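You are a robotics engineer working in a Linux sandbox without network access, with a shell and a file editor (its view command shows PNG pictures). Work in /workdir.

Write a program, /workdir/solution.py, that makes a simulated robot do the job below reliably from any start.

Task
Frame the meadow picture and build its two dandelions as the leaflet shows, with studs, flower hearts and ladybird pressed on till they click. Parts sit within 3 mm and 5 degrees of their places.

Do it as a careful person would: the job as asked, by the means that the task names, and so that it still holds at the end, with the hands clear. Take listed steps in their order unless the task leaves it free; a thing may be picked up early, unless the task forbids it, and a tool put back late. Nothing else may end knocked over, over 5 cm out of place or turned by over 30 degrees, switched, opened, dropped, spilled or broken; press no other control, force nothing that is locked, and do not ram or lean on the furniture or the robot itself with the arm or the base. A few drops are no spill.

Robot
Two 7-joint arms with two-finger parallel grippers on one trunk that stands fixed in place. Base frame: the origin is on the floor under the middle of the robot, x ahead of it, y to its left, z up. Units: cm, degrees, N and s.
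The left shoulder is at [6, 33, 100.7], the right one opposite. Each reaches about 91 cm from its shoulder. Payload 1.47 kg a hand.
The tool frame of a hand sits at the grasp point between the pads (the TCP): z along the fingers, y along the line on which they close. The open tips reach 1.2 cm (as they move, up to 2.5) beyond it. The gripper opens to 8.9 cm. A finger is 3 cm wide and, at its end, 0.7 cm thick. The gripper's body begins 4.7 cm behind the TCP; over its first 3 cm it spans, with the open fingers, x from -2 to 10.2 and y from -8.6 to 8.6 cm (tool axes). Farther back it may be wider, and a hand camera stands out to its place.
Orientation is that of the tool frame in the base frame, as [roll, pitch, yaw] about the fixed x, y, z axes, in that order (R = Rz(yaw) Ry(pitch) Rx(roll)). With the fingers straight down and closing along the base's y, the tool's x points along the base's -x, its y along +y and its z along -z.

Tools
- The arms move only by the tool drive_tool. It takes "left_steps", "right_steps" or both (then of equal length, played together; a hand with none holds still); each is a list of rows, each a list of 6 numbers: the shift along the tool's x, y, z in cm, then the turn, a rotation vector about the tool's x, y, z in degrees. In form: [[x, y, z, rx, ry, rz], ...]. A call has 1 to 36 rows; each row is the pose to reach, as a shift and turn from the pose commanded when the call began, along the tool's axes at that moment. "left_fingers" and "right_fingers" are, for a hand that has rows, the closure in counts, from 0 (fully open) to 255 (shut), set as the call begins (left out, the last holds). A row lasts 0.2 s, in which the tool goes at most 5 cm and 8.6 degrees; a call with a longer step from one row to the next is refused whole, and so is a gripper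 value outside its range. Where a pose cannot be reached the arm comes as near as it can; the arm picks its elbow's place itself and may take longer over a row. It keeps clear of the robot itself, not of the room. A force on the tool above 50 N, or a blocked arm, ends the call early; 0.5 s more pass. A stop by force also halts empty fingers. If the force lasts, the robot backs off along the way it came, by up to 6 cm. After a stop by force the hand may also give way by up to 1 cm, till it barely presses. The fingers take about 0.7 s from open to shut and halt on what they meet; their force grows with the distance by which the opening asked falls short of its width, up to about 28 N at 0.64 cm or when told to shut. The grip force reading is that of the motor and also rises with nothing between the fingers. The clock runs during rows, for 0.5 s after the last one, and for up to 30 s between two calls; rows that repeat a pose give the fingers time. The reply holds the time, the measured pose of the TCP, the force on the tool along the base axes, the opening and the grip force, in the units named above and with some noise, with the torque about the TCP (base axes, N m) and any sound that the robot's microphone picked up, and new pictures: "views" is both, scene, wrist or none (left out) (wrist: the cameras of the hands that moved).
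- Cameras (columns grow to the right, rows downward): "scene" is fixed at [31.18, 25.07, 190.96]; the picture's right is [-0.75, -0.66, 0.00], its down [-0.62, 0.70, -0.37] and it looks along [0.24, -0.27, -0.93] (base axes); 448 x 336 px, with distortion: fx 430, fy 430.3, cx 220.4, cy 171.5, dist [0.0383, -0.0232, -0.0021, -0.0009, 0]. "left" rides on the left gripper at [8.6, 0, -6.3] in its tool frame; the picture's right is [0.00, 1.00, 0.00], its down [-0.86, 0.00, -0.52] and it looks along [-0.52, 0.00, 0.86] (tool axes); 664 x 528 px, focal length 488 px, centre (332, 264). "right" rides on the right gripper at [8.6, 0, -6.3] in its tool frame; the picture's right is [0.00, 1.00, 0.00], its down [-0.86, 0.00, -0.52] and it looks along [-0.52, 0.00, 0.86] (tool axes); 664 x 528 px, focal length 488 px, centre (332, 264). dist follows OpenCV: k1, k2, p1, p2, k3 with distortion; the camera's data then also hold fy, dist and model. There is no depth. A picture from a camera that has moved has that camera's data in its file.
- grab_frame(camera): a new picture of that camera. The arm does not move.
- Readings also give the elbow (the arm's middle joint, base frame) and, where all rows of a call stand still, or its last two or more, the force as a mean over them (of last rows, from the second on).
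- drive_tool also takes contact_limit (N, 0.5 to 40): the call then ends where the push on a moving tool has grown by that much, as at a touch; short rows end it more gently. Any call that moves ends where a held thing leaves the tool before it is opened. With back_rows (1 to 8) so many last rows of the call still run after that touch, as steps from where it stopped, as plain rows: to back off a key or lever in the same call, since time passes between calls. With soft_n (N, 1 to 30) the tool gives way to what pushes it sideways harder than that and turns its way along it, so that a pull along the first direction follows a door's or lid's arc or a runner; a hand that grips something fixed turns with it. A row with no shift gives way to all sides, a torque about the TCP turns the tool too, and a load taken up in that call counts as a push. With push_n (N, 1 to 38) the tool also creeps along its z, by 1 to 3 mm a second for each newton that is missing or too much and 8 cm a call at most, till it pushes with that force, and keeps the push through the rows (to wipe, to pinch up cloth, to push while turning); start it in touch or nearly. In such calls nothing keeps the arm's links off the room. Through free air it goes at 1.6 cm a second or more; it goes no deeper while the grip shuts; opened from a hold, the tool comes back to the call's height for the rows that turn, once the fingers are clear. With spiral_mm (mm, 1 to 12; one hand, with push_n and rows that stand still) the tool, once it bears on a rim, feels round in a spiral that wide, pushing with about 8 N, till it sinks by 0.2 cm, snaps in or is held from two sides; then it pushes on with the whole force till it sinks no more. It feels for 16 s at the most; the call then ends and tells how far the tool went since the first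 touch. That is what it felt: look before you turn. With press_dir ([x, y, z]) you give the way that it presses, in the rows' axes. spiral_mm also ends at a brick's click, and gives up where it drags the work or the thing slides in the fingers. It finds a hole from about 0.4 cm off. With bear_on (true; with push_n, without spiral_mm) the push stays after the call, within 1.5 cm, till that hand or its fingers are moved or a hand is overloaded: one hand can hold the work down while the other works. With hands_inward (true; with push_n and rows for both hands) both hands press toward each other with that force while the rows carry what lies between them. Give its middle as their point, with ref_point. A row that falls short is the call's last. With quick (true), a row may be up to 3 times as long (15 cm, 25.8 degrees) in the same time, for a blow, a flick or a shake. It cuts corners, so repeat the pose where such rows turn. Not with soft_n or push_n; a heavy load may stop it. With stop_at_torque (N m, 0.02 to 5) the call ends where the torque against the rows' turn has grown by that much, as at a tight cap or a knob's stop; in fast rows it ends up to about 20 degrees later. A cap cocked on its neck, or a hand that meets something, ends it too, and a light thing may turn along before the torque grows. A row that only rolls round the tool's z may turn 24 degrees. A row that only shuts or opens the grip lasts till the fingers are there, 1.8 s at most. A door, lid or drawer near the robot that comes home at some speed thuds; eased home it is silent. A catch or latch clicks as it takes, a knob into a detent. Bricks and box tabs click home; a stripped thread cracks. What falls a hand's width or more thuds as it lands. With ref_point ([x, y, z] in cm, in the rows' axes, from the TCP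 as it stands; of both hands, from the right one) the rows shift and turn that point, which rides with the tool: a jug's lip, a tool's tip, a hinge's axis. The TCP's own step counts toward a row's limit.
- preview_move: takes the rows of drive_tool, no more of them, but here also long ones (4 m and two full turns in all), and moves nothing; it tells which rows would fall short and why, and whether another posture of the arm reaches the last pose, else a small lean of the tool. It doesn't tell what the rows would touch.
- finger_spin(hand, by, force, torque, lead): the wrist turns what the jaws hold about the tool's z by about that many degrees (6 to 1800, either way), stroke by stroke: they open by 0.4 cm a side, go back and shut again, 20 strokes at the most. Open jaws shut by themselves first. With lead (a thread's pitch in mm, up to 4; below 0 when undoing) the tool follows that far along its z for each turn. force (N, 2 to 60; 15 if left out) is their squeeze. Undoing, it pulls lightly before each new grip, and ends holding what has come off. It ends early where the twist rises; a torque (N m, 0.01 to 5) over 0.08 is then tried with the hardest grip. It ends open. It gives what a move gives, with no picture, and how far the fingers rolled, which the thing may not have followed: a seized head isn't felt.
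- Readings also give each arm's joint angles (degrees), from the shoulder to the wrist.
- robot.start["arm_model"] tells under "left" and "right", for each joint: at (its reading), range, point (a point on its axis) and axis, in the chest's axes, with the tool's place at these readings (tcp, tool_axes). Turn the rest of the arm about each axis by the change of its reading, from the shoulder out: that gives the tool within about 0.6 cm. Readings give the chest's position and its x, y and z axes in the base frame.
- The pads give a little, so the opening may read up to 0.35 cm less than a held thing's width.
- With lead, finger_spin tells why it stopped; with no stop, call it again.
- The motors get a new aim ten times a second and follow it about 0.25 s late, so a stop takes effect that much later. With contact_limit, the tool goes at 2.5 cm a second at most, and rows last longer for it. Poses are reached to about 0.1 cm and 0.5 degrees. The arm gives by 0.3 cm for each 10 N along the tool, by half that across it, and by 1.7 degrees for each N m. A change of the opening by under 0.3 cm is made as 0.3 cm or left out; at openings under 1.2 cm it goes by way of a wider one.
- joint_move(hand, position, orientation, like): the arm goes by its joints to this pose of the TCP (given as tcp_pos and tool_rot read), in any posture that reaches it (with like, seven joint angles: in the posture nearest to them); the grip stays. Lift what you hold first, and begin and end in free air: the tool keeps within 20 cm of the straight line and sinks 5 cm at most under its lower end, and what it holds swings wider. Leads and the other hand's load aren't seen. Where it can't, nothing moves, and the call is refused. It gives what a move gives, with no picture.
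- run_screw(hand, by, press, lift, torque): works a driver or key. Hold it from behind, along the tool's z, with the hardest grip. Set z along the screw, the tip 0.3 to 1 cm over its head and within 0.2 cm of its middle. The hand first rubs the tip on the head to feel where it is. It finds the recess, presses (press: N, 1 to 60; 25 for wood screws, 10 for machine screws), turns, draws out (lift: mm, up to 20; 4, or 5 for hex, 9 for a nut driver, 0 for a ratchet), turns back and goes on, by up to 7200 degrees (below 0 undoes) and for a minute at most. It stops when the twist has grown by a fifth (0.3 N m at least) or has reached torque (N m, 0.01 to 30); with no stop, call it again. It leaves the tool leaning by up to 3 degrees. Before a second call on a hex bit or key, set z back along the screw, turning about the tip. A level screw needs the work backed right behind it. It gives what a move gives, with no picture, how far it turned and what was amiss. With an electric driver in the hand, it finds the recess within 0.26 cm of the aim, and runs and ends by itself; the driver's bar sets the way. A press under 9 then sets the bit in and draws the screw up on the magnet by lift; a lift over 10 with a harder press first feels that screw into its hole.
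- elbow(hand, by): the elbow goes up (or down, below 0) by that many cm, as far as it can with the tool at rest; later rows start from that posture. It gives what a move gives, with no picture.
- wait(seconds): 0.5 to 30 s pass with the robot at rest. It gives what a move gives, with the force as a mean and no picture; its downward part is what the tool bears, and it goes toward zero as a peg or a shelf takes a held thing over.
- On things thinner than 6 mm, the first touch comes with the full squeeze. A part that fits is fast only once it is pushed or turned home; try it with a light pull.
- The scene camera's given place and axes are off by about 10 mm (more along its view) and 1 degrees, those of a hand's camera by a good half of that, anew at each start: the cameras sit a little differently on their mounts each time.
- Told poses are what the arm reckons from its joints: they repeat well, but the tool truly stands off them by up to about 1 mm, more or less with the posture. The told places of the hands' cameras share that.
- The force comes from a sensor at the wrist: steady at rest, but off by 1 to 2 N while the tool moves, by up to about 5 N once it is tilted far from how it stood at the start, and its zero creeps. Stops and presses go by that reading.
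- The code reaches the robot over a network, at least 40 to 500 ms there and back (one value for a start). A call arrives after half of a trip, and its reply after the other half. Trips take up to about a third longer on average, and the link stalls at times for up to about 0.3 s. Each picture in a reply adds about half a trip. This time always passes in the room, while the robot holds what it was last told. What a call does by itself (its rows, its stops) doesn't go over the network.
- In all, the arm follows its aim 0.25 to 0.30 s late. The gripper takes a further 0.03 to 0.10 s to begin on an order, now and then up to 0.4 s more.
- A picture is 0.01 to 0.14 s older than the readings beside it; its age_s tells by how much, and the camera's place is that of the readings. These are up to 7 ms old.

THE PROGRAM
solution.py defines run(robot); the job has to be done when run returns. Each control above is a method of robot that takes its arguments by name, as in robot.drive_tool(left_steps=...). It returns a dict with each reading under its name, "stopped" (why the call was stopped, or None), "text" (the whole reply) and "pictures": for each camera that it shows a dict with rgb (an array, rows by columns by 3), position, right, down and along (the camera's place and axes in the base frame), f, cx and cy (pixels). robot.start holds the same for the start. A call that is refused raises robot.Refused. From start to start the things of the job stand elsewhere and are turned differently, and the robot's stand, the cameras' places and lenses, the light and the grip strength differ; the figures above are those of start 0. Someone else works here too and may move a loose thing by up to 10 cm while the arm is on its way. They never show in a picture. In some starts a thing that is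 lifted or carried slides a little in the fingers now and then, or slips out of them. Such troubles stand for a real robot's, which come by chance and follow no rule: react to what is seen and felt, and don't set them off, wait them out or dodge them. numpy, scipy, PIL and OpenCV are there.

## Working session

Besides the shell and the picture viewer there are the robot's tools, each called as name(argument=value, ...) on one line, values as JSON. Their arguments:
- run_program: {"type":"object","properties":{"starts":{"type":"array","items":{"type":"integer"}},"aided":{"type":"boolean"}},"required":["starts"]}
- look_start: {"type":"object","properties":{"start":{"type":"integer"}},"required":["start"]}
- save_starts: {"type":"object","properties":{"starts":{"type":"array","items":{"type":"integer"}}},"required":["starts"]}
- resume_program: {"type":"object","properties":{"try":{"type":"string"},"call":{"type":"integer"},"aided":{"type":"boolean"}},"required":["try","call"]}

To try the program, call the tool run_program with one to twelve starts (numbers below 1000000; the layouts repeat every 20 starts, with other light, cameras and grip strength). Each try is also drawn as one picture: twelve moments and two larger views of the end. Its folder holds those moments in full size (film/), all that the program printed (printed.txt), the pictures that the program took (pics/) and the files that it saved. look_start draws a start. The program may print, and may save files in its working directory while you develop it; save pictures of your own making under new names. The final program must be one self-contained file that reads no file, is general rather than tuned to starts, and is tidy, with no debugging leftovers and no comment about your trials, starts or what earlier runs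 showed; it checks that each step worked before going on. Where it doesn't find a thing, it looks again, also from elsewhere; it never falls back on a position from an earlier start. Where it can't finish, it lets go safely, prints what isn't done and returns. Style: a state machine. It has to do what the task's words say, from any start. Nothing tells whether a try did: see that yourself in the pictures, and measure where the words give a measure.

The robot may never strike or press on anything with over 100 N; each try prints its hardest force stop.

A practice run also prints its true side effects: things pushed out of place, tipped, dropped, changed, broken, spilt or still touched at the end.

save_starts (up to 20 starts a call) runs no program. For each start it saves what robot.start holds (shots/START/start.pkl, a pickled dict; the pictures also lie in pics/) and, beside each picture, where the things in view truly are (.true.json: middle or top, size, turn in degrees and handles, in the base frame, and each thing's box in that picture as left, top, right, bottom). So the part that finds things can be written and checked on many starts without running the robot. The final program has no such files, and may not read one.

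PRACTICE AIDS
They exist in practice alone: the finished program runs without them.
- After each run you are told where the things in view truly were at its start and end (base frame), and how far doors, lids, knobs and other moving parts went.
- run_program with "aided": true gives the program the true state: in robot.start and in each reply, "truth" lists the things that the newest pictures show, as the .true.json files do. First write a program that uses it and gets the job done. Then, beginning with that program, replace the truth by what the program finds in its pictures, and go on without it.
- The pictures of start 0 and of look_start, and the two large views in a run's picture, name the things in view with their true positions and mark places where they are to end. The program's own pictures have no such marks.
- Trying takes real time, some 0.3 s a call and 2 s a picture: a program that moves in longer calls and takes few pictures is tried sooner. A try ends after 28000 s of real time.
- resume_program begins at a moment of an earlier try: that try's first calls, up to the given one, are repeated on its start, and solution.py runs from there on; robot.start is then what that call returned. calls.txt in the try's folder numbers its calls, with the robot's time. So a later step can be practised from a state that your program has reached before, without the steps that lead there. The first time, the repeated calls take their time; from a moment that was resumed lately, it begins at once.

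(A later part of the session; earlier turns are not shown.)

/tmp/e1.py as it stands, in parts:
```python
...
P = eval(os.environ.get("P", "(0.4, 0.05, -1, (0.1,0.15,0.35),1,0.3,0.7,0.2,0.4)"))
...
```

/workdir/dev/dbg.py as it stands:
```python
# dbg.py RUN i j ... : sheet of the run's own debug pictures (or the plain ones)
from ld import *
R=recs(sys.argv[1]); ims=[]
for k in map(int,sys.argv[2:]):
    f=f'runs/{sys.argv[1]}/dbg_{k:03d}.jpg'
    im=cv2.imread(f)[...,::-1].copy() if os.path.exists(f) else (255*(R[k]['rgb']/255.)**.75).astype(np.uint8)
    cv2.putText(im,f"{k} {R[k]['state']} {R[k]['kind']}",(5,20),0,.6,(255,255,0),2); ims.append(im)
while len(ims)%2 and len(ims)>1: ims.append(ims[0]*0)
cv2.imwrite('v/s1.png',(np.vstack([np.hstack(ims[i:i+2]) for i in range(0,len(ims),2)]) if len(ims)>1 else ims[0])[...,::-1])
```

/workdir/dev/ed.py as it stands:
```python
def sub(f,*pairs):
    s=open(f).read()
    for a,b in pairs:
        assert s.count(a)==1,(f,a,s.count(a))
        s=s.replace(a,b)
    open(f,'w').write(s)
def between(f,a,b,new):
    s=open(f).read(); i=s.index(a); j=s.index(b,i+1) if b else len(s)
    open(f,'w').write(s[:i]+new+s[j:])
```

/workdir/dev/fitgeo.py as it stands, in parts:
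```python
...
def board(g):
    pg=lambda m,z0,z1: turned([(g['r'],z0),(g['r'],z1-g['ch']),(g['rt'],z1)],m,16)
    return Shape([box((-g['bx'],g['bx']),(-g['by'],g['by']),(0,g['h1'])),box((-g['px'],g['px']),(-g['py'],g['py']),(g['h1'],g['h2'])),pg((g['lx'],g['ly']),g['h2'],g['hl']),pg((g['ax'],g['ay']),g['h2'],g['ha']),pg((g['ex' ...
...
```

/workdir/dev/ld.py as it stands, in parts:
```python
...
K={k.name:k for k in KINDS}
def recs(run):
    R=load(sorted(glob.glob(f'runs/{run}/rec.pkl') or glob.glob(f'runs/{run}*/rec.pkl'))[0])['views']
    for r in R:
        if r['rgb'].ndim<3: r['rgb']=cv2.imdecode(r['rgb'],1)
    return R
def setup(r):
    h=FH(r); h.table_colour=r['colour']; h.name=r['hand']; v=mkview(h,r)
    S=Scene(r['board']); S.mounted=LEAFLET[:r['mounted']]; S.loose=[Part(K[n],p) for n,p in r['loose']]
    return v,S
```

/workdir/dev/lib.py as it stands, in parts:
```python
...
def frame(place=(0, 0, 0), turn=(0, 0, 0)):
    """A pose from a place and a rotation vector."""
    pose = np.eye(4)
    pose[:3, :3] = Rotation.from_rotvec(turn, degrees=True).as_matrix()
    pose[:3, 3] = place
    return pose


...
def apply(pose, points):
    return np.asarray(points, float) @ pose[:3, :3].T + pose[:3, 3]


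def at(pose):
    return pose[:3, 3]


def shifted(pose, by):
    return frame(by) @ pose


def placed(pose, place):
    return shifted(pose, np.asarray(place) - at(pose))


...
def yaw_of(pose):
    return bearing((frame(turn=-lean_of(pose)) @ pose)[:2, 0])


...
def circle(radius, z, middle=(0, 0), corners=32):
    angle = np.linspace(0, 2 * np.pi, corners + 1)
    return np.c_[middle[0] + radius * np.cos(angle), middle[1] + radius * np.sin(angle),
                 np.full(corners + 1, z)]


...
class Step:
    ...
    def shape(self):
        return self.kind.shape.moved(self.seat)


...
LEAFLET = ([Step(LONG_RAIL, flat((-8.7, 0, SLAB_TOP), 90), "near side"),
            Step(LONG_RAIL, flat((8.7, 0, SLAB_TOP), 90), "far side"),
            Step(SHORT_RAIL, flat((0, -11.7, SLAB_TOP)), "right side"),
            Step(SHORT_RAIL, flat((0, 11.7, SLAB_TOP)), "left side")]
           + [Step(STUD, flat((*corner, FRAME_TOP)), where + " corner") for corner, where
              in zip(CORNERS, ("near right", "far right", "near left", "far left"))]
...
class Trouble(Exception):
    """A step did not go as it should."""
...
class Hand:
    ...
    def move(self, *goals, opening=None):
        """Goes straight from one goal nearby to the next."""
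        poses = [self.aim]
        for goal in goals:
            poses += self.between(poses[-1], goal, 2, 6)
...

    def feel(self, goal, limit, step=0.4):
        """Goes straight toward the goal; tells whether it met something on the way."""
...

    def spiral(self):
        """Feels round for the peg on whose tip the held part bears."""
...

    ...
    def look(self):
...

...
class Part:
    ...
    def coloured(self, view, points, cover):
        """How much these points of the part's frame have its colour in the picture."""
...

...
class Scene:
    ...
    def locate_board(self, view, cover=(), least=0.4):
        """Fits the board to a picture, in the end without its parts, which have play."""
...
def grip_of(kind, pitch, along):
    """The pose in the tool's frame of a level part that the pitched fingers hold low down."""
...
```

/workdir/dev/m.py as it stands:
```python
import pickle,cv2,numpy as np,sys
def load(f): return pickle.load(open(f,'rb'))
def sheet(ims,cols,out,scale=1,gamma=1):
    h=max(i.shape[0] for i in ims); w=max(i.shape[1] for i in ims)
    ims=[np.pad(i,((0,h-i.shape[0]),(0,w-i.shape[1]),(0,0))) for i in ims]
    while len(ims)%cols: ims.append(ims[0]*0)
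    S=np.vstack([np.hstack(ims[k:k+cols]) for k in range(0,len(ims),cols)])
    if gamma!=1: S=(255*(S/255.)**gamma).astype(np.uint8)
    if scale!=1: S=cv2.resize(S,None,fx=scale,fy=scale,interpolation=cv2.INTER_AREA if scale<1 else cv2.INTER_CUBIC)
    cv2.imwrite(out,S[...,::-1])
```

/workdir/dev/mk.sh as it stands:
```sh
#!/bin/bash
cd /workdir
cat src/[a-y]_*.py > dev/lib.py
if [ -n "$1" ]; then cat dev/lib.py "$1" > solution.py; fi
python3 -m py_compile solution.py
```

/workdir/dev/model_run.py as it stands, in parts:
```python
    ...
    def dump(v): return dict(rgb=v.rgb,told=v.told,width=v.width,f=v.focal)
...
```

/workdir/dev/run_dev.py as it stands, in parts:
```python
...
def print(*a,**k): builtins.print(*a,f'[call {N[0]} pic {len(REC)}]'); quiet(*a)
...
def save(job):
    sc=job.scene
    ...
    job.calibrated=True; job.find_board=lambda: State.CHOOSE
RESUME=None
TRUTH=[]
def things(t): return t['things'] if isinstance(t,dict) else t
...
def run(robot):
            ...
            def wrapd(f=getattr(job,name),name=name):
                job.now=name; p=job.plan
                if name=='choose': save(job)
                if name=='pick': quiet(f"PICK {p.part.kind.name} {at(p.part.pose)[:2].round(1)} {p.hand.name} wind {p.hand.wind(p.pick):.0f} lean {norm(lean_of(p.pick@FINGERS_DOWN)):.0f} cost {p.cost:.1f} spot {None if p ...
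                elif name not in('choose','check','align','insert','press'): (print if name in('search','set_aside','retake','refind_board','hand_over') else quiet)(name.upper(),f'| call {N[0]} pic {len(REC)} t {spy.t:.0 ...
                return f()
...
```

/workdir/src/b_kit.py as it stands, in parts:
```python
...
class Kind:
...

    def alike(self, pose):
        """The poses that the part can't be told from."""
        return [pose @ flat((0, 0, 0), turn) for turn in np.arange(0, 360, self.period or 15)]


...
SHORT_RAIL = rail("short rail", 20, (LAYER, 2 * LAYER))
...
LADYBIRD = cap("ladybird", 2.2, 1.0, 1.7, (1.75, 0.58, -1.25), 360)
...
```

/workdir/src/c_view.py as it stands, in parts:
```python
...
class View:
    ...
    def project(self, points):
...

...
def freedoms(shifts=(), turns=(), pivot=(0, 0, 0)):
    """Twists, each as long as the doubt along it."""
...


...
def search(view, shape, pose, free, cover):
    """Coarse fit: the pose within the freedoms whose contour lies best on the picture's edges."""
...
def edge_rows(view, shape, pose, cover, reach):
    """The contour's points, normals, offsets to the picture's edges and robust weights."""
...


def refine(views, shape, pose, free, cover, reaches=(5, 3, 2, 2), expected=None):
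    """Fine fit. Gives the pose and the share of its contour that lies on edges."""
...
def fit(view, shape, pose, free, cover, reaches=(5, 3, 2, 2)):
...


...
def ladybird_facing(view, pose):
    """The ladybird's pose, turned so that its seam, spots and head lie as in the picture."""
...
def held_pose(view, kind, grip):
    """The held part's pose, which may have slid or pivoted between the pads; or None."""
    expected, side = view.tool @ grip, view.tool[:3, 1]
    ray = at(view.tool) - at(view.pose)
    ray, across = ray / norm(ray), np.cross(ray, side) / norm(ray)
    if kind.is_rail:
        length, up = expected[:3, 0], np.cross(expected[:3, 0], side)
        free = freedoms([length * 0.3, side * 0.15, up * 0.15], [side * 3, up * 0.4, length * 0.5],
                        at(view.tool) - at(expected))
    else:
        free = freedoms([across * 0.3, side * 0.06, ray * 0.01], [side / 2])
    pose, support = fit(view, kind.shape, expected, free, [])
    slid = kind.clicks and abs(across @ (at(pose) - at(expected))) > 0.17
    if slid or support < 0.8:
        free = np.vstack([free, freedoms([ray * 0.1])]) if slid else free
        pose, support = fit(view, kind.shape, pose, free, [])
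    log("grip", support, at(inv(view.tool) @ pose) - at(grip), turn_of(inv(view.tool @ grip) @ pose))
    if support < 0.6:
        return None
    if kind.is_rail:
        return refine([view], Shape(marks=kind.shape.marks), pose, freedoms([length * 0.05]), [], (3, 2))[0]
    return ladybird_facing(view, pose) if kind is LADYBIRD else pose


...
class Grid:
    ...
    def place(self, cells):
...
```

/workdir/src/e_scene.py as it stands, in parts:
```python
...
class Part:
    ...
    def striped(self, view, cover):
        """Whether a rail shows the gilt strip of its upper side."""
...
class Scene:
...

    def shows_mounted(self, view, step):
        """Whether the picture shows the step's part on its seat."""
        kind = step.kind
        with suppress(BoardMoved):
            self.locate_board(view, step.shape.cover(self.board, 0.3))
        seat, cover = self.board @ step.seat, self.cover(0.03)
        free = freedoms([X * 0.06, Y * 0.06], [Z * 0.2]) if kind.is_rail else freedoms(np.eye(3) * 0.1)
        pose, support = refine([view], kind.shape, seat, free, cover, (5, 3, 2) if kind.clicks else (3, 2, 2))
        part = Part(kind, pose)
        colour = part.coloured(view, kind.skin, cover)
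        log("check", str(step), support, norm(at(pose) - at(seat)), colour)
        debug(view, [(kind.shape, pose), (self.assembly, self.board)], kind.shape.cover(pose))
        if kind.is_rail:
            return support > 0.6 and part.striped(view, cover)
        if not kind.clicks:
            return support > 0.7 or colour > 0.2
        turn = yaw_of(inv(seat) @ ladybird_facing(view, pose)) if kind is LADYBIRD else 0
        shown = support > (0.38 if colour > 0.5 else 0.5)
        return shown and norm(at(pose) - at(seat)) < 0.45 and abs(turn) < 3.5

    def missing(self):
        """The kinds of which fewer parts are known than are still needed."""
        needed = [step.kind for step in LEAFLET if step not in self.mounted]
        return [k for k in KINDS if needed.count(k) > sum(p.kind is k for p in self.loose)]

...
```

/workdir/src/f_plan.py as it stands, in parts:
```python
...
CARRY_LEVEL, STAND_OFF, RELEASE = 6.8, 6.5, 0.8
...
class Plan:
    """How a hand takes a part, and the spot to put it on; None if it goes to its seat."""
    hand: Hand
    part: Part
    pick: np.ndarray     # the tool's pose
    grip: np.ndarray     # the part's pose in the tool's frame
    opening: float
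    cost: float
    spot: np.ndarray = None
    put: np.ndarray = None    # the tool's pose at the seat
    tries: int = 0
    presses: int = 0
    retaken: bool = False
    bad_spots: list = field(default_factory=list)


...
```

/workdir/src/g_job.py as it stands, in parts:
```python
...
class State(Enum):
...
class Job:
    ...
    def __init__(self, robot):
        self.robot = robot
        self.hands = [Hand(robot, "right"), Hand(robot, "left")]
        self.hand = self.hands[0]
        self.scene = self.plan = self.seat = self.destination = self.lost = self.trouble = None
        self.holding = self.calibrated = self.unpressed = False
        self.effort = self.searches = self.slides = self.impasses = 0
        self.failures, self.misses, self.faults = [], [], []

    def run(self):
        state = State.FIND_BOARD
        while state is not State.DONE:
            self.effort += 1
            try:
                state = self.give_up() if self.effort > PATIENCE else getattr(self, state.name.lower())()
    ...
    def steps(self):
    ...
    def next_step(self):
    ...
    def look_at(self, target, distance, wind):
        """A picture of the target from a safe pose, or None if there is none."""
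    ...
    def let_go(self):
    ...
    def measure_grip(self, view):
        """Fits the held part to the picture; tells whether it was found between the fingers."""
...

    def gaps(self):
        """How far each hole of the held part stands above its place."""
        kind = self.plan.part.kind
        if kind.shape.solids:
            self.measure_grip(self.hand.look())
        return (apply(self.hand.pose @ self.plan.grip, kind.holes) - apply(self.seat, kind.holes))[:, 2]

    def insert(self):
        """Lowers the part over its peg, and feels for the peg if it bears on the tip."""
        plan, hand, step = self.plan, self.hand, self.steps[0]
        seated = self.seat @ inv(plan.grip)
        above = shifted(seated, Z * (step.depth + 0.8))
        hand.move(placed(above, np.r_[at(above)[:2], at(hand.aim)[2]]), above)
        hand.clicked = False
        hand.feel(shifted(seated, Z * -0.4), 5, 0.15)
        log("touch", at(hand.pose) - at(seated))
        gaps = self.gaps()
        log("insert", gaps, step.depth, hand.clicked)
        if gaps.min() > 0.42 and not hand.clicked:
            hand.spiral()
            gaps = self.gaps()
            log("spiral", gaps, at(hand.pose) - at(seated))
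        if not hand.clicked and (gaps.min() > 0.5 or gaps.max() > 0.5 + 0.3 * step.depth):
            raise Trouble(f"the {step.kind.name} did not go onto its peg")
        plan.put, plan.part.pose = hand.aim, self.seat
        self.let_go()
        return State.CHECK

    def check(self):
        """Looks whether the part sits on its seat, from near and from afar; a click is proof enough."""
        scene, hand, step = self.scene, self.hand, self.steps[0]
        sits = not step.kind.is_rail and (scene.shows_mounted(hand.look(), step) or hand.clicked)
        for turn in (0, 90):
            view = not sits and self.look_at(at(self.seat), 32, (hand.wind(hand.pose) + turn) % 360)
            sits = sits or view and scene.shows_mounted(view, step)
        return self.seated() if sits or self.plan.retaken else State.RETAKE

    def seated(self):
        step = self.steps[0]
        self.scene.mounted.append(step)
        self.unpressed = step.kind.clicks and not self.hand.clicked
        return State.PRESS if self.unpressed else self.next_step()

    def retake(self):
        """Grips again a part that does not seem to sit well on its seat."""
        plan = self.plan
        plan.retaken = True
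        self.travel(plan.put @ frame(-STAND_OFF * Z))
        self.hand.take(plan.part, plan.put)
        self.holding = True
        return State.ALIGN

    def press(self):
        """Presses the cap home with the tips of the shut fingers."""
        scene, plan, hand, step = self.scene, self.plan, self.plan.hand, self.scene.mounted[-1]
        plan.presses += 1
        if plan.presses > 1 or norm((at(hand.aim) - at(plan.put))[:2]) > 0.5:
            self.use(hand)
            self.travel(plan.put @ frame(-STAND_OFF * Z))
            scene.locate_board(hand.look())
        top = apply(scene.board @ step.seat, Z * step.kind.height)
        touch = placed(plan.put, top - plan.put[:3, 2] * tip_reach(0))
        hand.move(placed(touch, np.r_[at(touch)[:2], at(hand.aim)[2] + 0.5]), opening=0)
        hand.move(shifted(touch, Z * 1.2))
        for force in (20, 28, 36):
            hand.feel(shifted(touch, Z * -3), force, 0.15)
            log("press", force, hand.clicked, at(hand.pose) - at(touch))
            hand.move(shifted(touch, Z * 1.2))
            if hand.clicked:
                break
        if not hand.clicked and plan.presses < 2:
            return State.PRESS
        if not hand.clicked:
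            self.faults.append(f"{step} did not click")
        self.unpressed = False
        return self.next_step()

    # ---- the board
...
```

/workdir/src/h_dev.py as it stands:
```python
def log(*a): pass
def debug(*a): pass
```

View /workdir/v/s1.png

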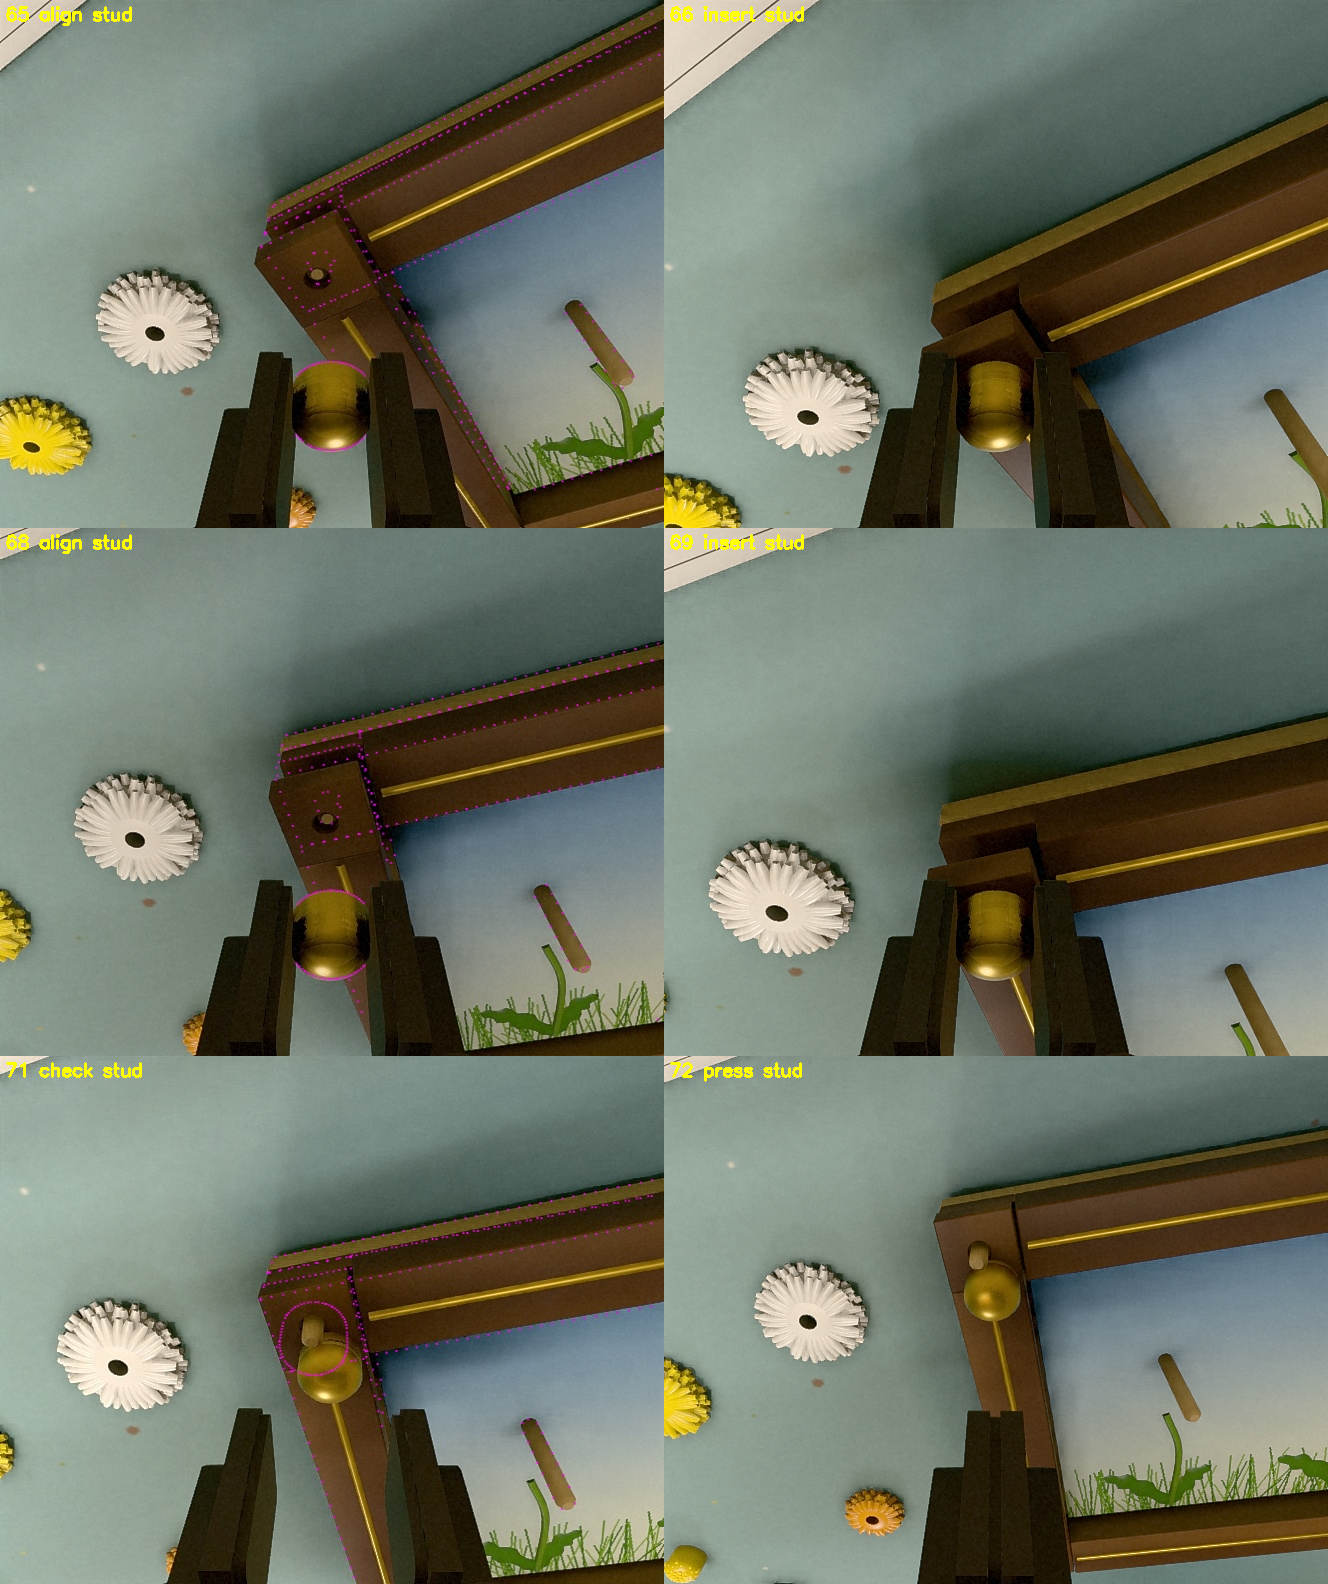

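```bash
cd /workdir; export OMP_NUM_THREADS=1 OPENBLAS_NUM_THREADS=1; sed -n 36,60p runs/039_start35/log.txt | cut -c1-160; python3 dev/dbg.py 039_start35 41 42 43 44; grep -h -B3 -A4 "^    insert.*\(1.75\|2.65\) False" runs/03[89]*/log.txt | grep -A3 "insert \[[^]]*," | grep -v "^--\|board\|#\|grip" | awk '/insert/{printf "\n"} {printf "%s |", $0}' | cut -c1-150 | sort -k2,2 | tail -45
```

```text
    board 0.88 [-0.06, -0.01, 0.02] -0.08 bare 0.83 [0.02, -0.0, 0.0] 0.03
    check long rail (far side) 0.81 0.03 0.75
PICK short rail [ 66.1 -17.1] right wind 170 lean 0 cost 1.3 spot None | call 135 pic 35 t 297 real 303
    width 2.6
    grip 0.97 [0.09, 0.02, 0.1] [0.23, 0.89, 0.01]
    grip 0.9 [-0.08, -0.02, -0.06] [-0.14, -0.42, -0.08]
    board 0.79 [-0.01, 0.01, 0.0] -0.09 bare 0.85 [0.01, -0.0, 0.0] 0.07
    pegs 0.96 [0.02, 0.01, 0.0]
    touch [0.04, -0.02, -0.01]
    grip 0.93 [0.02, 0.01, -0.04] [0.15, -0.68, 0.0]
    insert [0.17, -0.01] 1.75 False
    board 0.92 [-0.0, 0.02, 0.02] 0.11 bare 0.94 [0.01, 0.0, 0.0] -0.08
    check short rail (right side) 0.86 0.01 0.93
PICK short rail [ 70.3 -31.5] right wind 307 lean 0 cost 5.9 spot None | call 153 pic 40 t 329 real 327
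    width 2.6
    grip 0.95 [-0.03, -0.0, -0.04] [-0.04, 0.02, -0.01]
    grip 0.97 [0.05, -0.01, 0.06] [-0.38, 0.36, 0.04]
    board 0.93 [0.04, 0.0, 0.05] 0.26 bare 0.91 [0.01, -0.0, 0.0] -0.1
    pegs 0.95 [0.06, 0.03, 0.0]
    touch [0.06, 0.06, 0.38]
    grip 0.98 [-0.03, -0.01, -0.1] [-0.38, -1.8, -0.05]
    insert [0.84, 0.23] 1.75 False
    board 1.0 [-0.04, -0.01, -0.01] -0.08 bare 1.0 [0.03, -0.01, 0.0] 0.02
    check short rail (left side) 0.7 0.06 0.68
PICK stud [ 54.1 -22.1] right wind 182 lean 0 cost 1.8 spot None | call 173 pic 45 t 365 real 353
    insert [-0.69, 0.03] 2.65 False |    check long rail (far side) 0.93 0.01 0.74 |PICK short rail [ 61.4 -16.1] right wind 160 lean 0 cost 1.2 spot 
    insert [0.0, 0.05] 2.65 False |    check long rail (near side) 0.88 0.04 0.46 |SLIDE | call 85 pic 26 t 226 [-6.0, 0.0, 0.0] |
    insert [0.01, -0.01] 1.75 False |    check short rail (right side) 0.95 0.02 0.71 |PICK short rail [ 68.5 -43.6] right wind 182 lean 0 cost 5.4 sp
    insert [0.01, -0.08] 1.75 False |    check short rail (left side) 0.95 0.03 0.63 |PICK stud [ 54.8 -18.5] right wind 178 lean 0 cost 1.4 spot None
    insert [0.01, 0.04] 2.65 False |    check long rail (far side) 0.9 0.03 0.85 |PICK short rail [ 59.4 -22.7] right wind 166 lean 0 cost 2.7 spot No
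    insert [0.02, -0.01] 2.65 False |    check long rail (far side) 0.81 0.03 0.75 |PICK short rail [ 66.1 -17.1] right wind 170 lean 0 cost 1.3 spot 
    insert [0.04, 0.07] 2.65 False |    check long rail (near side) 0.85 0.02 0.7 |PICK long rail [46.9  7. ] left wind 122 lean 0 cost 0.1 spot [56. 
    insert [0.04, 0.12] 1.75 False |    check short rail (right side) 0.89 0.06 0.92 |PICK short rail [ 71.7 -38.6] right wind 321 lean 0 cost 6.3 spo
    insert [0.05, -0.09] 1.75 False |    check short rail (left side) 0.83 0.04 0.8 |PICK stud [ 45.7 -22.6] right wind 180 lean 0 cost 2.2 spot None 
    insert [0.05, 0.02] 1.75 False |    check short rail (left side) 0.94 0.04 0.75 |PICK stud [ 52.5 -39.1] right wind 187 lean 0 cost 2.0 spot None 
    insert [0.06, -0.04] 2.65 False |    check long rail (far side) 0.86 0.02 0.82 |PICK short rail [ 62.7 -16. ] right wind 167 lean 0 cost 1.2 spot 
    insert [0.06, 0.03] 2.65 False |    check long rail (far side) 0.92 0.04 0.79 |PICK short rail [ 61.9 -23.4] right wind 170 lean 0 cost 1.2 spot N
    insert [0.07, 0.04] 2.65 False |    check long rail (near side) 0.87 0.02 0.61 |PICK long rail [46.6  2.3] left wind 128 lean 0 cost 0.1 spot [66.
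    insert [0.08, -0.01] 1.75 False |    check short rail (left side) 0.89 0.07 0.77 |PICK stud [ 46.2 -19.7] right wind 177 lean 0 cost 1.4 spot None
    insert [0.09, -0.13] 1.75 False |    check short rail (left side) 0.9 0.05 0.63 |PICK stud [ 60.3 -20.4] right wind 227 lean 0 cost 1.5 spot None 
    insert [0.09, 0.07] 1.75 False |    check short rail (left side) 0.86 0.03 0.66 |PICK stud [ 46.4 -10.3] right wind 181 lean 0 cost 1.1 spot None 
    insert [0.11, -0.03] 2.65 False |    check long rail (far side) 0.82 0.02 0.59 |PICK short rail [ 76.3 -21.9] right wind 178 lean 14 cost 3.3 spot
    insert [0.12, -0.04] 2.65 False |    check long rail (far side) 0.92 0.05 0.68 |SLIDE | call 114 pic 33 t 258 [-6.0, 0.0, 0.0] |
    insert [0.17, -0.01] 1.75 False |    check short rail (right side) 0.86 0.01 0.93 |PICK short rail [ 70.3 -31.5] right wind 307 lean 0 cost 5.9 sp
    insert [0.21, -0.03] 2.65 False |    check long rail (far side) 0.88 0.01 0.68 |PICK short rail [ 53.6 -21.7] right wind 155 lean 0 cost 1.5 spot 
    insert [0.22, -0.08] 2.65 False |    check long rail (near side) 0.83 0.04 0.47 |SLIDE | call 86 pic 26 t 205 [-4.5, 0.0, 0.0] |
    insert [0.23, -0.09] 1.75 False |    check short rail (right side) 0.95 0.03 0.91 |PICK short rail [ 38. -24.] right wind 247 lean 0 cost 5.2 spot
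    insert [0.24, 0.03] 2.65 False |    check long rail (near side) 0.77 0.05 0.8 |PICK long rail [40.1  2.6] right wind 222 lean 0 cost 4.7 spot None
    insert [0.25, 0.02] 2.65 False |    check long rail (near side) 0.94 0.03 0.39 |PICK long rail [41.6  3.4] right wind 218 lean 0 cost 5.1 spot Non
    insert [0.29, 0.0] 1.75 False |    check short rail (left side) 0.99 0.06 0.76 |PICK stud [ 42.8 -25.5] right wind 183 lean 0 cost 2.1 spot None |
    insert [0.36, -0.11] 1.75 False |    check short rail (right side) 0.82 0.03 0.77 |PICK short rail [ 63.6 -30.9] right wind 264 lean 0 cost 5.7 sp
    insert [0.39, 0.0] 1.75 False |    check short rail (left side) 0.95 0.08 0.66 |PICK stud [ 44.3 -19. ] right wind 175 lean 0 cost 1.5 spot None |
    insert [0.41, -0.12] 1.75 False |    check short rail (right side) 0.94 0.03 0.86 |PICK short rail [ 53.7 -35. ] right wind 182 lean 0 cost 6.5 sp
    insert [0.41, 0.03] 2.65 False |    check long rail (far side) 0.96 0.06 0.75 |PICK short rail [ 55.5 -25.4] right wind 155 lean 0 cost 1.7 spot N
    insert [0.57, -0.16] 1.75 False |    check short rail (right side) 0.89 0.01 0.83 |PICK short rail [ 62.2 -27.8] right wind 175 lean 0 cost 4.7 sp
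    insert [0.57, 1.0] 1.75 False |    spiral [0.01, -0.0] [-0.04, -0.01, -0.12] |
    insert [0.6, 0.88] 1.75 False |    spiral [-0.13, -0.02] [-0.15, -0.03, -0.12] |
    insert [0.69, 0.86] 1.75 False |    spiral [-0.01, -0.02] [0.11, -0.03, -0.16] |
    insert [0.77, 0.11] 1.75 False |    check short rail (right side) 0.94 0.01 0.71 |PICK short rail [ 72.5 -31. ] right wind 166 lean 14 cost 6.8 sp
    insert [0.81, 0.8] 1.75 False |    spiral [0.65, -0.09] [-0.01, 0.03, -0.0] |
    insert [0.84, -0.08] 1.75 False |    check short rail (right side) 0.91 0.02 0.82 |PICK short rail [ 77.2 -27.8] right wind 176 lean 14 cost 5.9 s
    insert [0.84, 0.23] 1.75 False |    check short rail (left side) 0.7 0.06 0.68 |PICK stud [ 54.1 -22.1] right wind 182 lean 0 cost 1.8 spot None |
    insert [0.87, -0.15] 1.75 False |    check short rail (right side) 0.82 0.05 0.87 |PICK short rail [ 67.7 -34.4] right wind 305 lean 0 cost 6.3 sp
    insert [0.89, 0.86] 1.75 False |    spiral [0.54, -0.05] [-0.28, -0.01, 0.02] |
    insert [0.92, 0.67] 1.75 False |    spiral [0.01, 0.04] [0.08, -0.02, -0.02] |
    insert [1.0, 0.13] 1.75 False |    check short rail (left side) 0.92 0.07 0.75 |PICK stud [ 42.9 -15.1] right wind 184 lean 0 cost 1.6 spot None |
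    insert [1.02, 0.88] 1.75 False |    spiral [0.21, -0.04] [0.0, -0.17, -0.06] |
    insert [1.07, 0.8] 1.75 False |    spiral [0.59, -0.0] [-0.02, -0.03, 0.0] |
    insert [1.1, 0.64] 1.75 False |    spiral [0.98, -0.26] [-0.3, -0.42, 0.05] |
    insert [2.46, 2.5] 2.65 False |    spiral [-0.07, 0.09] [-0.0, -0.06, 0.0] |
```

View /workdir/v/s1.png

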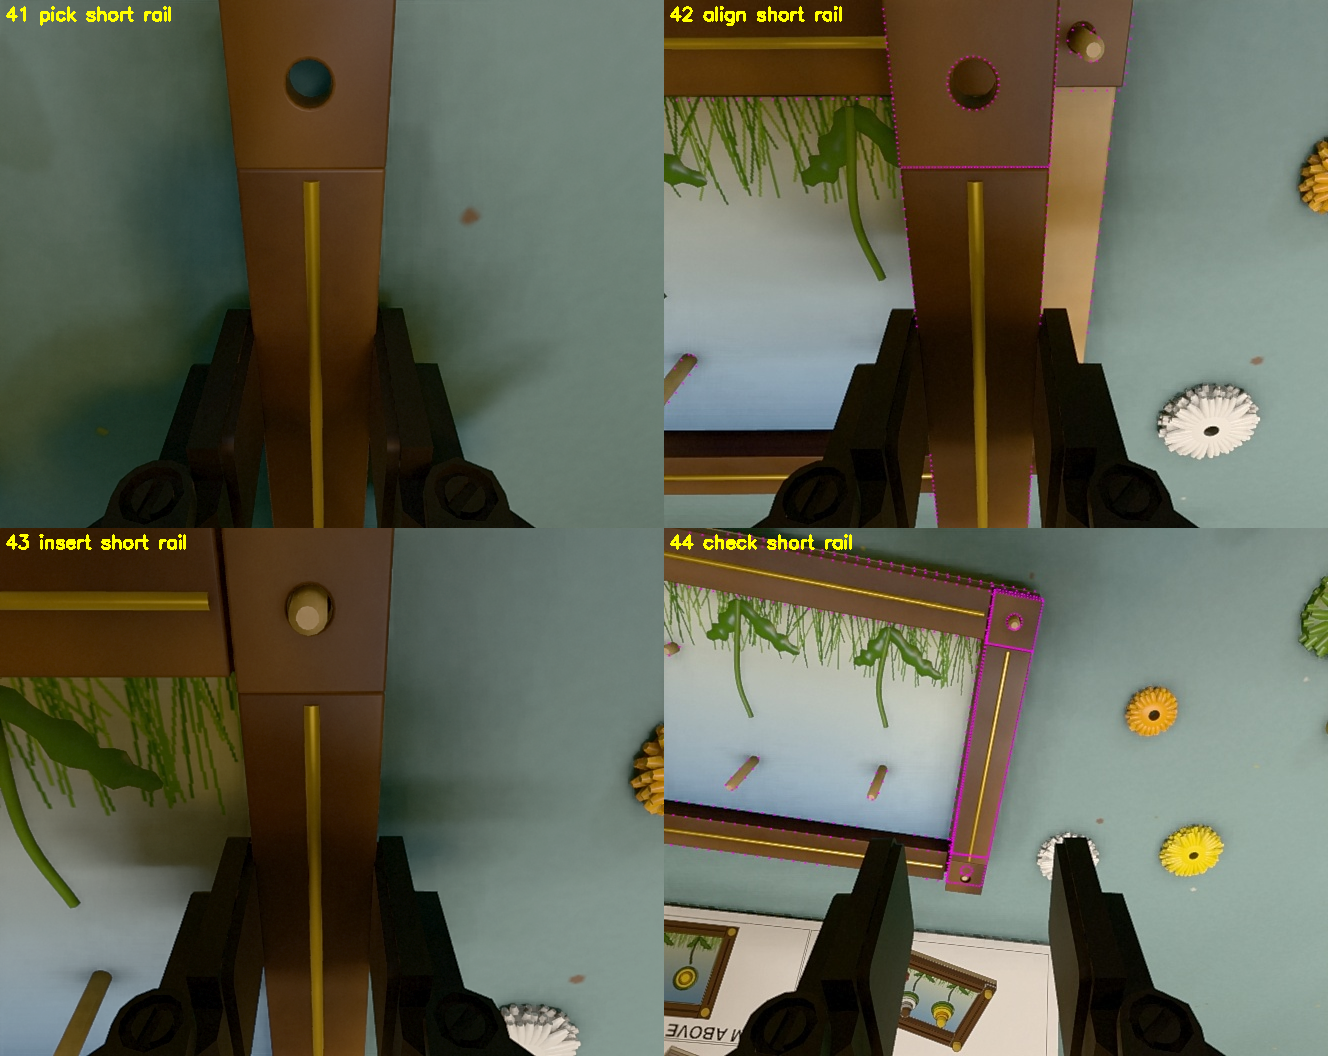

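```bash
cd /workdir; export OMP_NUM_THREADS=1 OPENBLAS_NUM_THREADS=1; cat > dev/t46.py <<'E'
# held fits with the found edges: green on, red off
from ld import *
ims=[]
for a in sys.argv[1:]:
    run,k=a.split(':'); R=recs(run); k=int(k); r=R[k]; v,S=setup(r); kind=K[r['kind']]
    g=r['grip'] if r['grip'] is not None else R[k+1]['grip'] if R[k+1]['grip'] is not None else grip_of(kind,0,0)
    pose,s=fit(v,kind.shape,v.tool@g,freedoms([v.tool[:3,0]*.3,v.tool[:3,1]*.06]),[])
    p,n,o,w=edge_rows(v,kind.shape,pose,[],2); c=v.project(at(pose)).astype(int); h=70; sc=3
    im=cv2.resize((255*(v.rgb/255.)**.8).astype(np.uint8)[c[1]-h+10:c[1]+h+10,c[0]-h:c[0]+h],None,fx=sc,fy=sc,interpolation=cv2.INTER_CUBIC)
    for u,oo,ww in zip(v.project(p),o,w): cv2.circle(im,tuple(((u-c+h-(0,10)+.5)*sc).astype(int)),1,(0,255,0) if ww>0 and abs(oo)<1.3 else (255,0,0) if ww>0 else (0,0,255),-1)
    cv2.putText(im,f'{a} {s:.2f}',(5,20),0,.6,(255,0,255),2); ims.append(im)
while len(ims)%3: ims.append(ims[0]*0)
cv2.imwrite('v/s1.png',np.vstack([np.hstack(ims[i:i+3]) for i in range(0,len(ims),3)])[...,::-1])
E
python3 dev/t46.py 039_start35:101 039_start35:103 039_start35:104 038_start25:99 038_start24:135 038_start24:137
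```

```text
(no output)
```

View /workdir/v/s1.png

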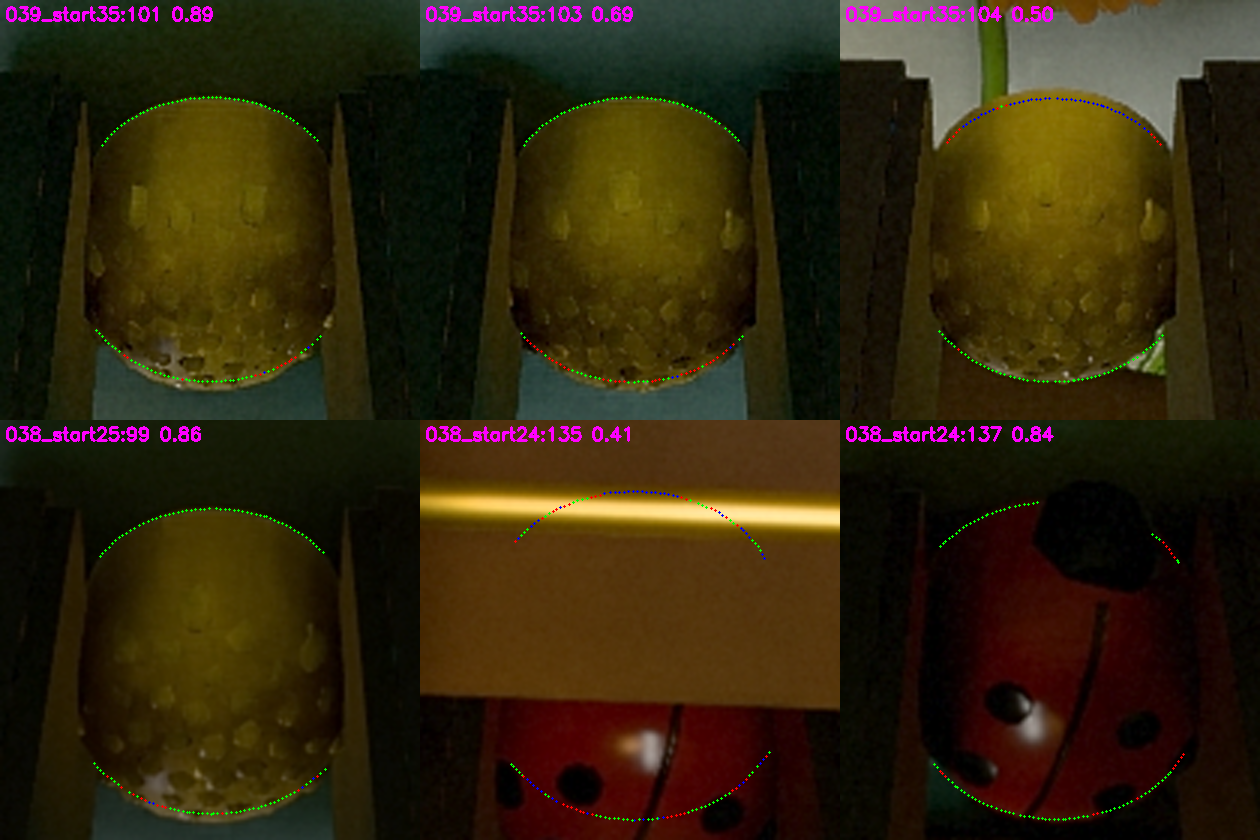

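```bash
cd /workdir; export OMP_NUM_THREADS=1 OPENBLAS_NUM_THREADS=1; cat > dev/t47.py <<'E'
# cap checks: true seats against shifted ones; rails: level against cocked
from ld import *
import multiprocessing as mpr
cv2.setNumThreads(1)
def one(run):
    R=recs(run); out=[]
    for i,r in enumerate(R):
        if r['state']!='check': continue
        v,S=setup(r); step=LEAFLET[r['mounted']]; kind=step.kind
        if not kind.shape.solids: continue
        try: S.locate_board(v, step.shape.cover(S.board, 0.3))
        except BoardMoved: pass
        seat,cover=S.board@step.seat,S.cover(.03)
        if kind.clicks:
            for d in ((0,0),(1.25,0),(-1.25,0),(0,1.25),(0,-1.25)):
                s=shifted(seat,(*d,0))
                p,sup=refine([v],kind.shape,s,freedoms(np.eye(3)*.1),cover,(5,3,2)); col=Part(kind,p).coloured(v,kind.skin,cover)
                old=sup>(.38 if col>.5 else .5) and norm(at(p)-at(s))<.45
                q=search(v,kind.shape,s,freedoms([X*.7,Y*.7]),cover)
                out.append((run,i,kind.name,d,old,round(sup,2),round(col,2),round(norm(at(q)-at(s)),2)))
        else:
            free=freedoms([X * 0.06, Y * 0.06], [Z * 0.2]); h=kind.holes[0][0]
            sups=[]
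            for side in (0,1,-1):
                s=seat@frame((0,0,.45*abs(side)),Y*side*np.degrees(.45/h))
                sups.append(round(refine([v],kind.shape,s,free,cover,(3,2,2))[1],2))
            sups.append(round(refine([v],kind.shape,shifted(seat,Z*.9),free,cover,(3,2,2))[1],2))
            out.append((run,i,kind.name,sups))
    return out
runs=[r[5:] for a in sys.argv[1:] for r in sorted(glob.glob('runs/'+a))]
with mpr.Pool(2) as P: res=sum(P.map(one,runs),[])
pickle.dump(res,open('/tmp/t47.pkl','wb'))
caps=[r for r in res if len(r)>4]; pos=[r for r in caps if r[3]==(0,0)]; neg=[r for r in caps if r[3]!=(0,0)]
print('pos',len(pos),'old ok',sum(r[4] for r in pos),'new ok',sum(r[4] and r[7]<.45 for r in pos))
print('neg',len(neg),'old ok',sum(r[4] for r in neg),'new ok',sum(r[4] and r[7]<.45 for r in neg))
for r in pos:
    if not r[4] or r[7]>.3: print(r)
rails=sorted((r for r in res if len(r)==4),key=lambda r:r[3][0]-max(r[3][1:]))
for r in rails[:12]: print(r)
E
time python3 dev/t47.py '038_*' '039_*'
```

```text
pos 116 old ok 114 new ok 113
neg 464 old ok 152 new ok 1
('038_start24', 126, 'yellow heart', (0, 0), False, 0.5, np.float64(0.49), np.float64(0.13))
('039_start28', 95, 'yellow heart', (0, 0), False, 0.42, np.float64(0.04), np.float64(0.15))
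('039_start35', 71, 'stud', (0, 0), np.True_, 0.66, np.float64(0.5), np.float64(1.09))
('039_start35', 44, 'short rail', [0.7, 0.64, 0.84, 0.72])
('039_start30', 45, 'short rail', [0.62, 0.7, 0.66, 0.73])
('038_start23', 38, 'short rail', [0.71, 0.73, 0.77, 0.73])
('039_start29', 48, 'short rail', [0.92, 0.86, 0.98, 0.82])
('038_start24', 27, 'long rail', [0.73, 0.76, 0.78, 0.78])
('038_start21', 32, 'long rail', [0.88, 0.86, 0.91, 0.82])
('039_start28', 25, 'long rail', [0.72, 0.72, 0.7, 0.7])
('038_start22', 26, 'long rail', [0.87, 0.78, 0.86, 0.73])
('038_start22', 46, 'short rail', [0.9, 0.89, 0.78, 0.78])
('039_start31', 25, 'long rail', [0.83, 0.81, 0.82, 0.69])
('039_start32', 25, 'long rail', [0.77, 0.72, 0.76, 0.56])
('039_start30', 26, 'long rail', [0.83, 0.81, 0.74, 0.72])
real	0m56.574s
user	1m47.464s
sys	0m3.503s
```

```bash
cd /workdir; export OMP_NUM_THREADS=1 OPENBLAS_NUM_THREADS=1; cat > dev/x1.py <<'E'
from ed import *
between('src/e_scene.py','    def shows_mounted(','    def missing(','''    def shows_mounted(self, view, step):
        """Whether the picture shows the step's part on its seat."""
        kind = step.kind
        with suppress(BoardMoved):
            self.locate_board(view, step.shape.cover(self.board, 0.3))
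        seat, cover = self.board @ step.seat, self.cover(0.03)
        if kind.is_rail:
            free = freedoms([X * 0.05, Y * 0.05, Z * 0.3], [Z * 0.2, seat[:3, 1] * 2])
            pose, support = fit(view, kind.shape, seat, free, cover, (3, 2, 2))
            log("check", str(step), support, kind.gaps(pose, seat))
            debug(view, [(kind.shape, pose), (self.assembly, self.board)], kind.shape.cover(pose))
            return support > 0.6 and kind.gaps(pose, seat).max() < 0.55 and Part(kind, pose).striped(view, cover)
        reaches = (5, 3, 2) if kind.clicks else (3, 2, 2)
        pose, support = refine([view], kind.shape, seat, freedoms(np.eye(3) * 0.1), cover, reaches)
        colour = Part(kind, pose).coloured(view, kind.skin, cover)
        log("check", str(step), support, norm(at(pose) - at(seat)), colour)
        debug(view, [(kind.shape, pose), (self.assembly, self.board)], kind.shape.cover(pose))
        if not kind.clicks:
            return support > 0.7 or colour > 0.2
        likeliest = search(view, kind.shape, seat, freedoms([X * 0.7, Y * 0.7]), cover)
        turn = yaw_of(inv(seat) @ ladybird_facing(view, pose)) if kind is LADYBIRD else 0
        return support > 0.38 and norm(at(likeliest) - at(seat)) < 0.45 and abs(turn) < 3.5

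''')
sub('src/b_kit.py',('''    def alike(self, pose):''','''    def gaps(self, pose, seat):
        """How far each hole stands above its place."""
        return (apply(pose, self.holes) - apply(seat, self.holes))[:, 2]

    def alike(self, pose):'''))
sub('src/c_view.py',('''    if support < 0.6:
        return None
    if kind.is_rail:''','''    as_taken = kind.clicks and norm(at(pose) - at(expected)) < 0.12
    if support < (0.4 if as_taken else 0.6):
        return None
    if kind.is_rail:'''))
sub('src/f_plan.py',('    retaken: bool = False\n','    retakes: int = 0\n'))
between('src/g_job.py','    def gaps(self):','    def seated(self):','''    def gaps(self):
        """How far each hole of the held part stands above its place."""
        kind = self.plan.part.kind
        if kind.shape.solids:
            self.measure_grip(self.hand.look())
        return kind.gaps(self.hand.pose @ self.plan.grip, self.seat)

    def ease(self, low_end):
        """Draws a rail toward the corner at its low end, so that the other end clears its neighbour."""
        hand, board = self.hand, self.scene.board
        way = board[:3, :2] @ np.sign(apply(inv(board), low_end)[:2]) * 0.25
        hand.move(shifted(hand.aim, Z * 0.2), shifted(hand.aim, Z * 0.2 + way))
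        hand.feel(shifted(hand.aim, -Z), 5, 0.15)

    def insert(self):
        """Lowers the part over its peg, and feels for the peg if it bears on the tip."""
        plan, hand, step = self.plan, self.hand, self.steps[0]
        seated = self.seat @ inv(plan.grip)
        above = shifted(seated, Z * (step.depth + 0.8))
        hand.move(placed(above, np.r_[at(above)[:2], at(hand.aim)[2]]), above)
        hand.clicked = False
        hand.feel(shifted(seated, Z * -0.4), 5, 0.15)
        log("touch", at(hand.pose) - at(seated))
        gaps = self.gaps()
        log("insert", gaps, step.depth, hand.clicked)
        if gaps.min() > 0.42 and not hand.clicked:
            hand.spiral()
            gaps = self.gaps()
            log("spiral", gaps, at(hand.pose) - at(seated))
        beside = norm((at(hand.pose) - at(seated))[:2]) > 0.7
        if not hand.clicked and (beside or gaps.min() > 0.5 or gaps.max() > 0.5 + 0.4 * step.depth):
            raise Trouble(f"the {step.kind.name} did not go onto its peg")
        if step.kind is SHORT_RAIL and gaps.max() > 0.4 and EASE:
            self.ease(apply(self.seat, step.kind.holes[gaps.argmin()]))
            log("eased", self.gaps())
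        plan.put, plan.part.pose = hand.aim, self.seat
        self.let_go()
        return State.CHECK

    def check(self):
        """Looks whether the part sits on its seat: from near, then from afar and from the side."""
        scene, hand, step = self.scene, self.hand, self.steps[0]
        sits = not step.kind.is_rail and (scene.shows_mounted(hand.look(), step) or hand.clicked)
        wind = hand.wind(self.plan.put)
        for side in sorted(((wind + 90) % 360, (wind - 90) % 360), key=lambda w: abs(w - 180)):
            view = not sits and self.look_at(at(self.seat), 30, side)
            sits = sits or view and scene.shows_mounted(view, step)
        return self.seated() if sits or self.plan.retakes > 1 else State.RETAKE

''')
sub('src/g_job.py',('plan.retaken = True','plan.retakes += 1'),
('''        if not hand.clicked and plan.presses < 2:
            return State.PRESS
        if not hand.clicked:
            self.faults.append(f"{step} did not click")
        self.unpressed = False
        return self.next_step()
''','''        self.unpressed = False
        if not hand.clicked and plan.presses < 3:
            scene.mounted.pop()
            hand.move(plan.put @ frame(-STAND_OFF * Z), opening=plan.opening)
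            return State.CHECK
        if not hand.clicked:
            self.faults.append(f"{step} did not click")
        return self.next_step()
'''))
E
python3 dev/x1.py; echo "EASE=True" >> src/h_dev.py; cat dev/res.sh; ls runs/039_start35/ck_*
```

```text
#!/bin/bash
# res.sh TRY CALL : solution.py that resumes from that checkpoint
cd /workdir; dev/mk.sh dev/run_dev.py
python3 - "$1" "$2" <<'P' >> solution.py
import sys,glob
t,c=sys.argv[1:]; st=t.split('_')[1]
print('RESUME=',(int(c),open(f'runs/{t}/ck_{c}.pkl','rb').read(),open(sorted(glob.glob(f'runs/*_{st}/start.pkl'))[0],'rb').read()))
P
runs/039_start35/ck_110.pkl
runs/039_start35/ck_135.pkl
runs/039_start35/ck_153.pkl
runs/039_start35/ck_173.pkl
runs/039_start35/ck_195.pkl
runs/039_start35/ck_218.pkl
runs/039_start35/ck_246.pkl
runs/039_start35/ck_265.pkl
runs/039_start35/ck_319.pkl
runs/039_start35/ck_337.pkl
runs/039_start35/ck_353.pkl
runs/039_start35/ck_370.pkl
runs/039_start35/ck_387.pkl
runs/039_start35/ck_403.pkl
runs/039_start35/ck_420.pkl
runs/039_start35/ck_437.pkl
runs/039_start35/ck_448.pkl
runs/039_start35/ck_475.pkl
runs/039_start35/ck_495.pkl
runs/039_start35/ck_517.pkl
runs/039_start35/ck_539.pkl
runs/039_start35/ck_550.pkl
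runs/039_start35/ck_65.pkl
runs/039_start35/ck_85.pkl
runs/039_start35/ck_98.pkl
```

```bash
cd /workdir; cat > dev/x1.py <<'E'
from ed import *
sub('dev/run_dev.py',("                if name=='choose': save(job)\n","                if name=='choose': save(job)\n                if name=='choose' and len(job.scene.mounted)>=STOP: return State.DONE\n"),("RESUME=None\n","RESUME=None; STOP=99\n"))
E
python3 dev/x1.py; dev/res.sh 039_start35 153; echo "EASE=False; STOP=4" >> solution.py
```

```text
(no output)
```

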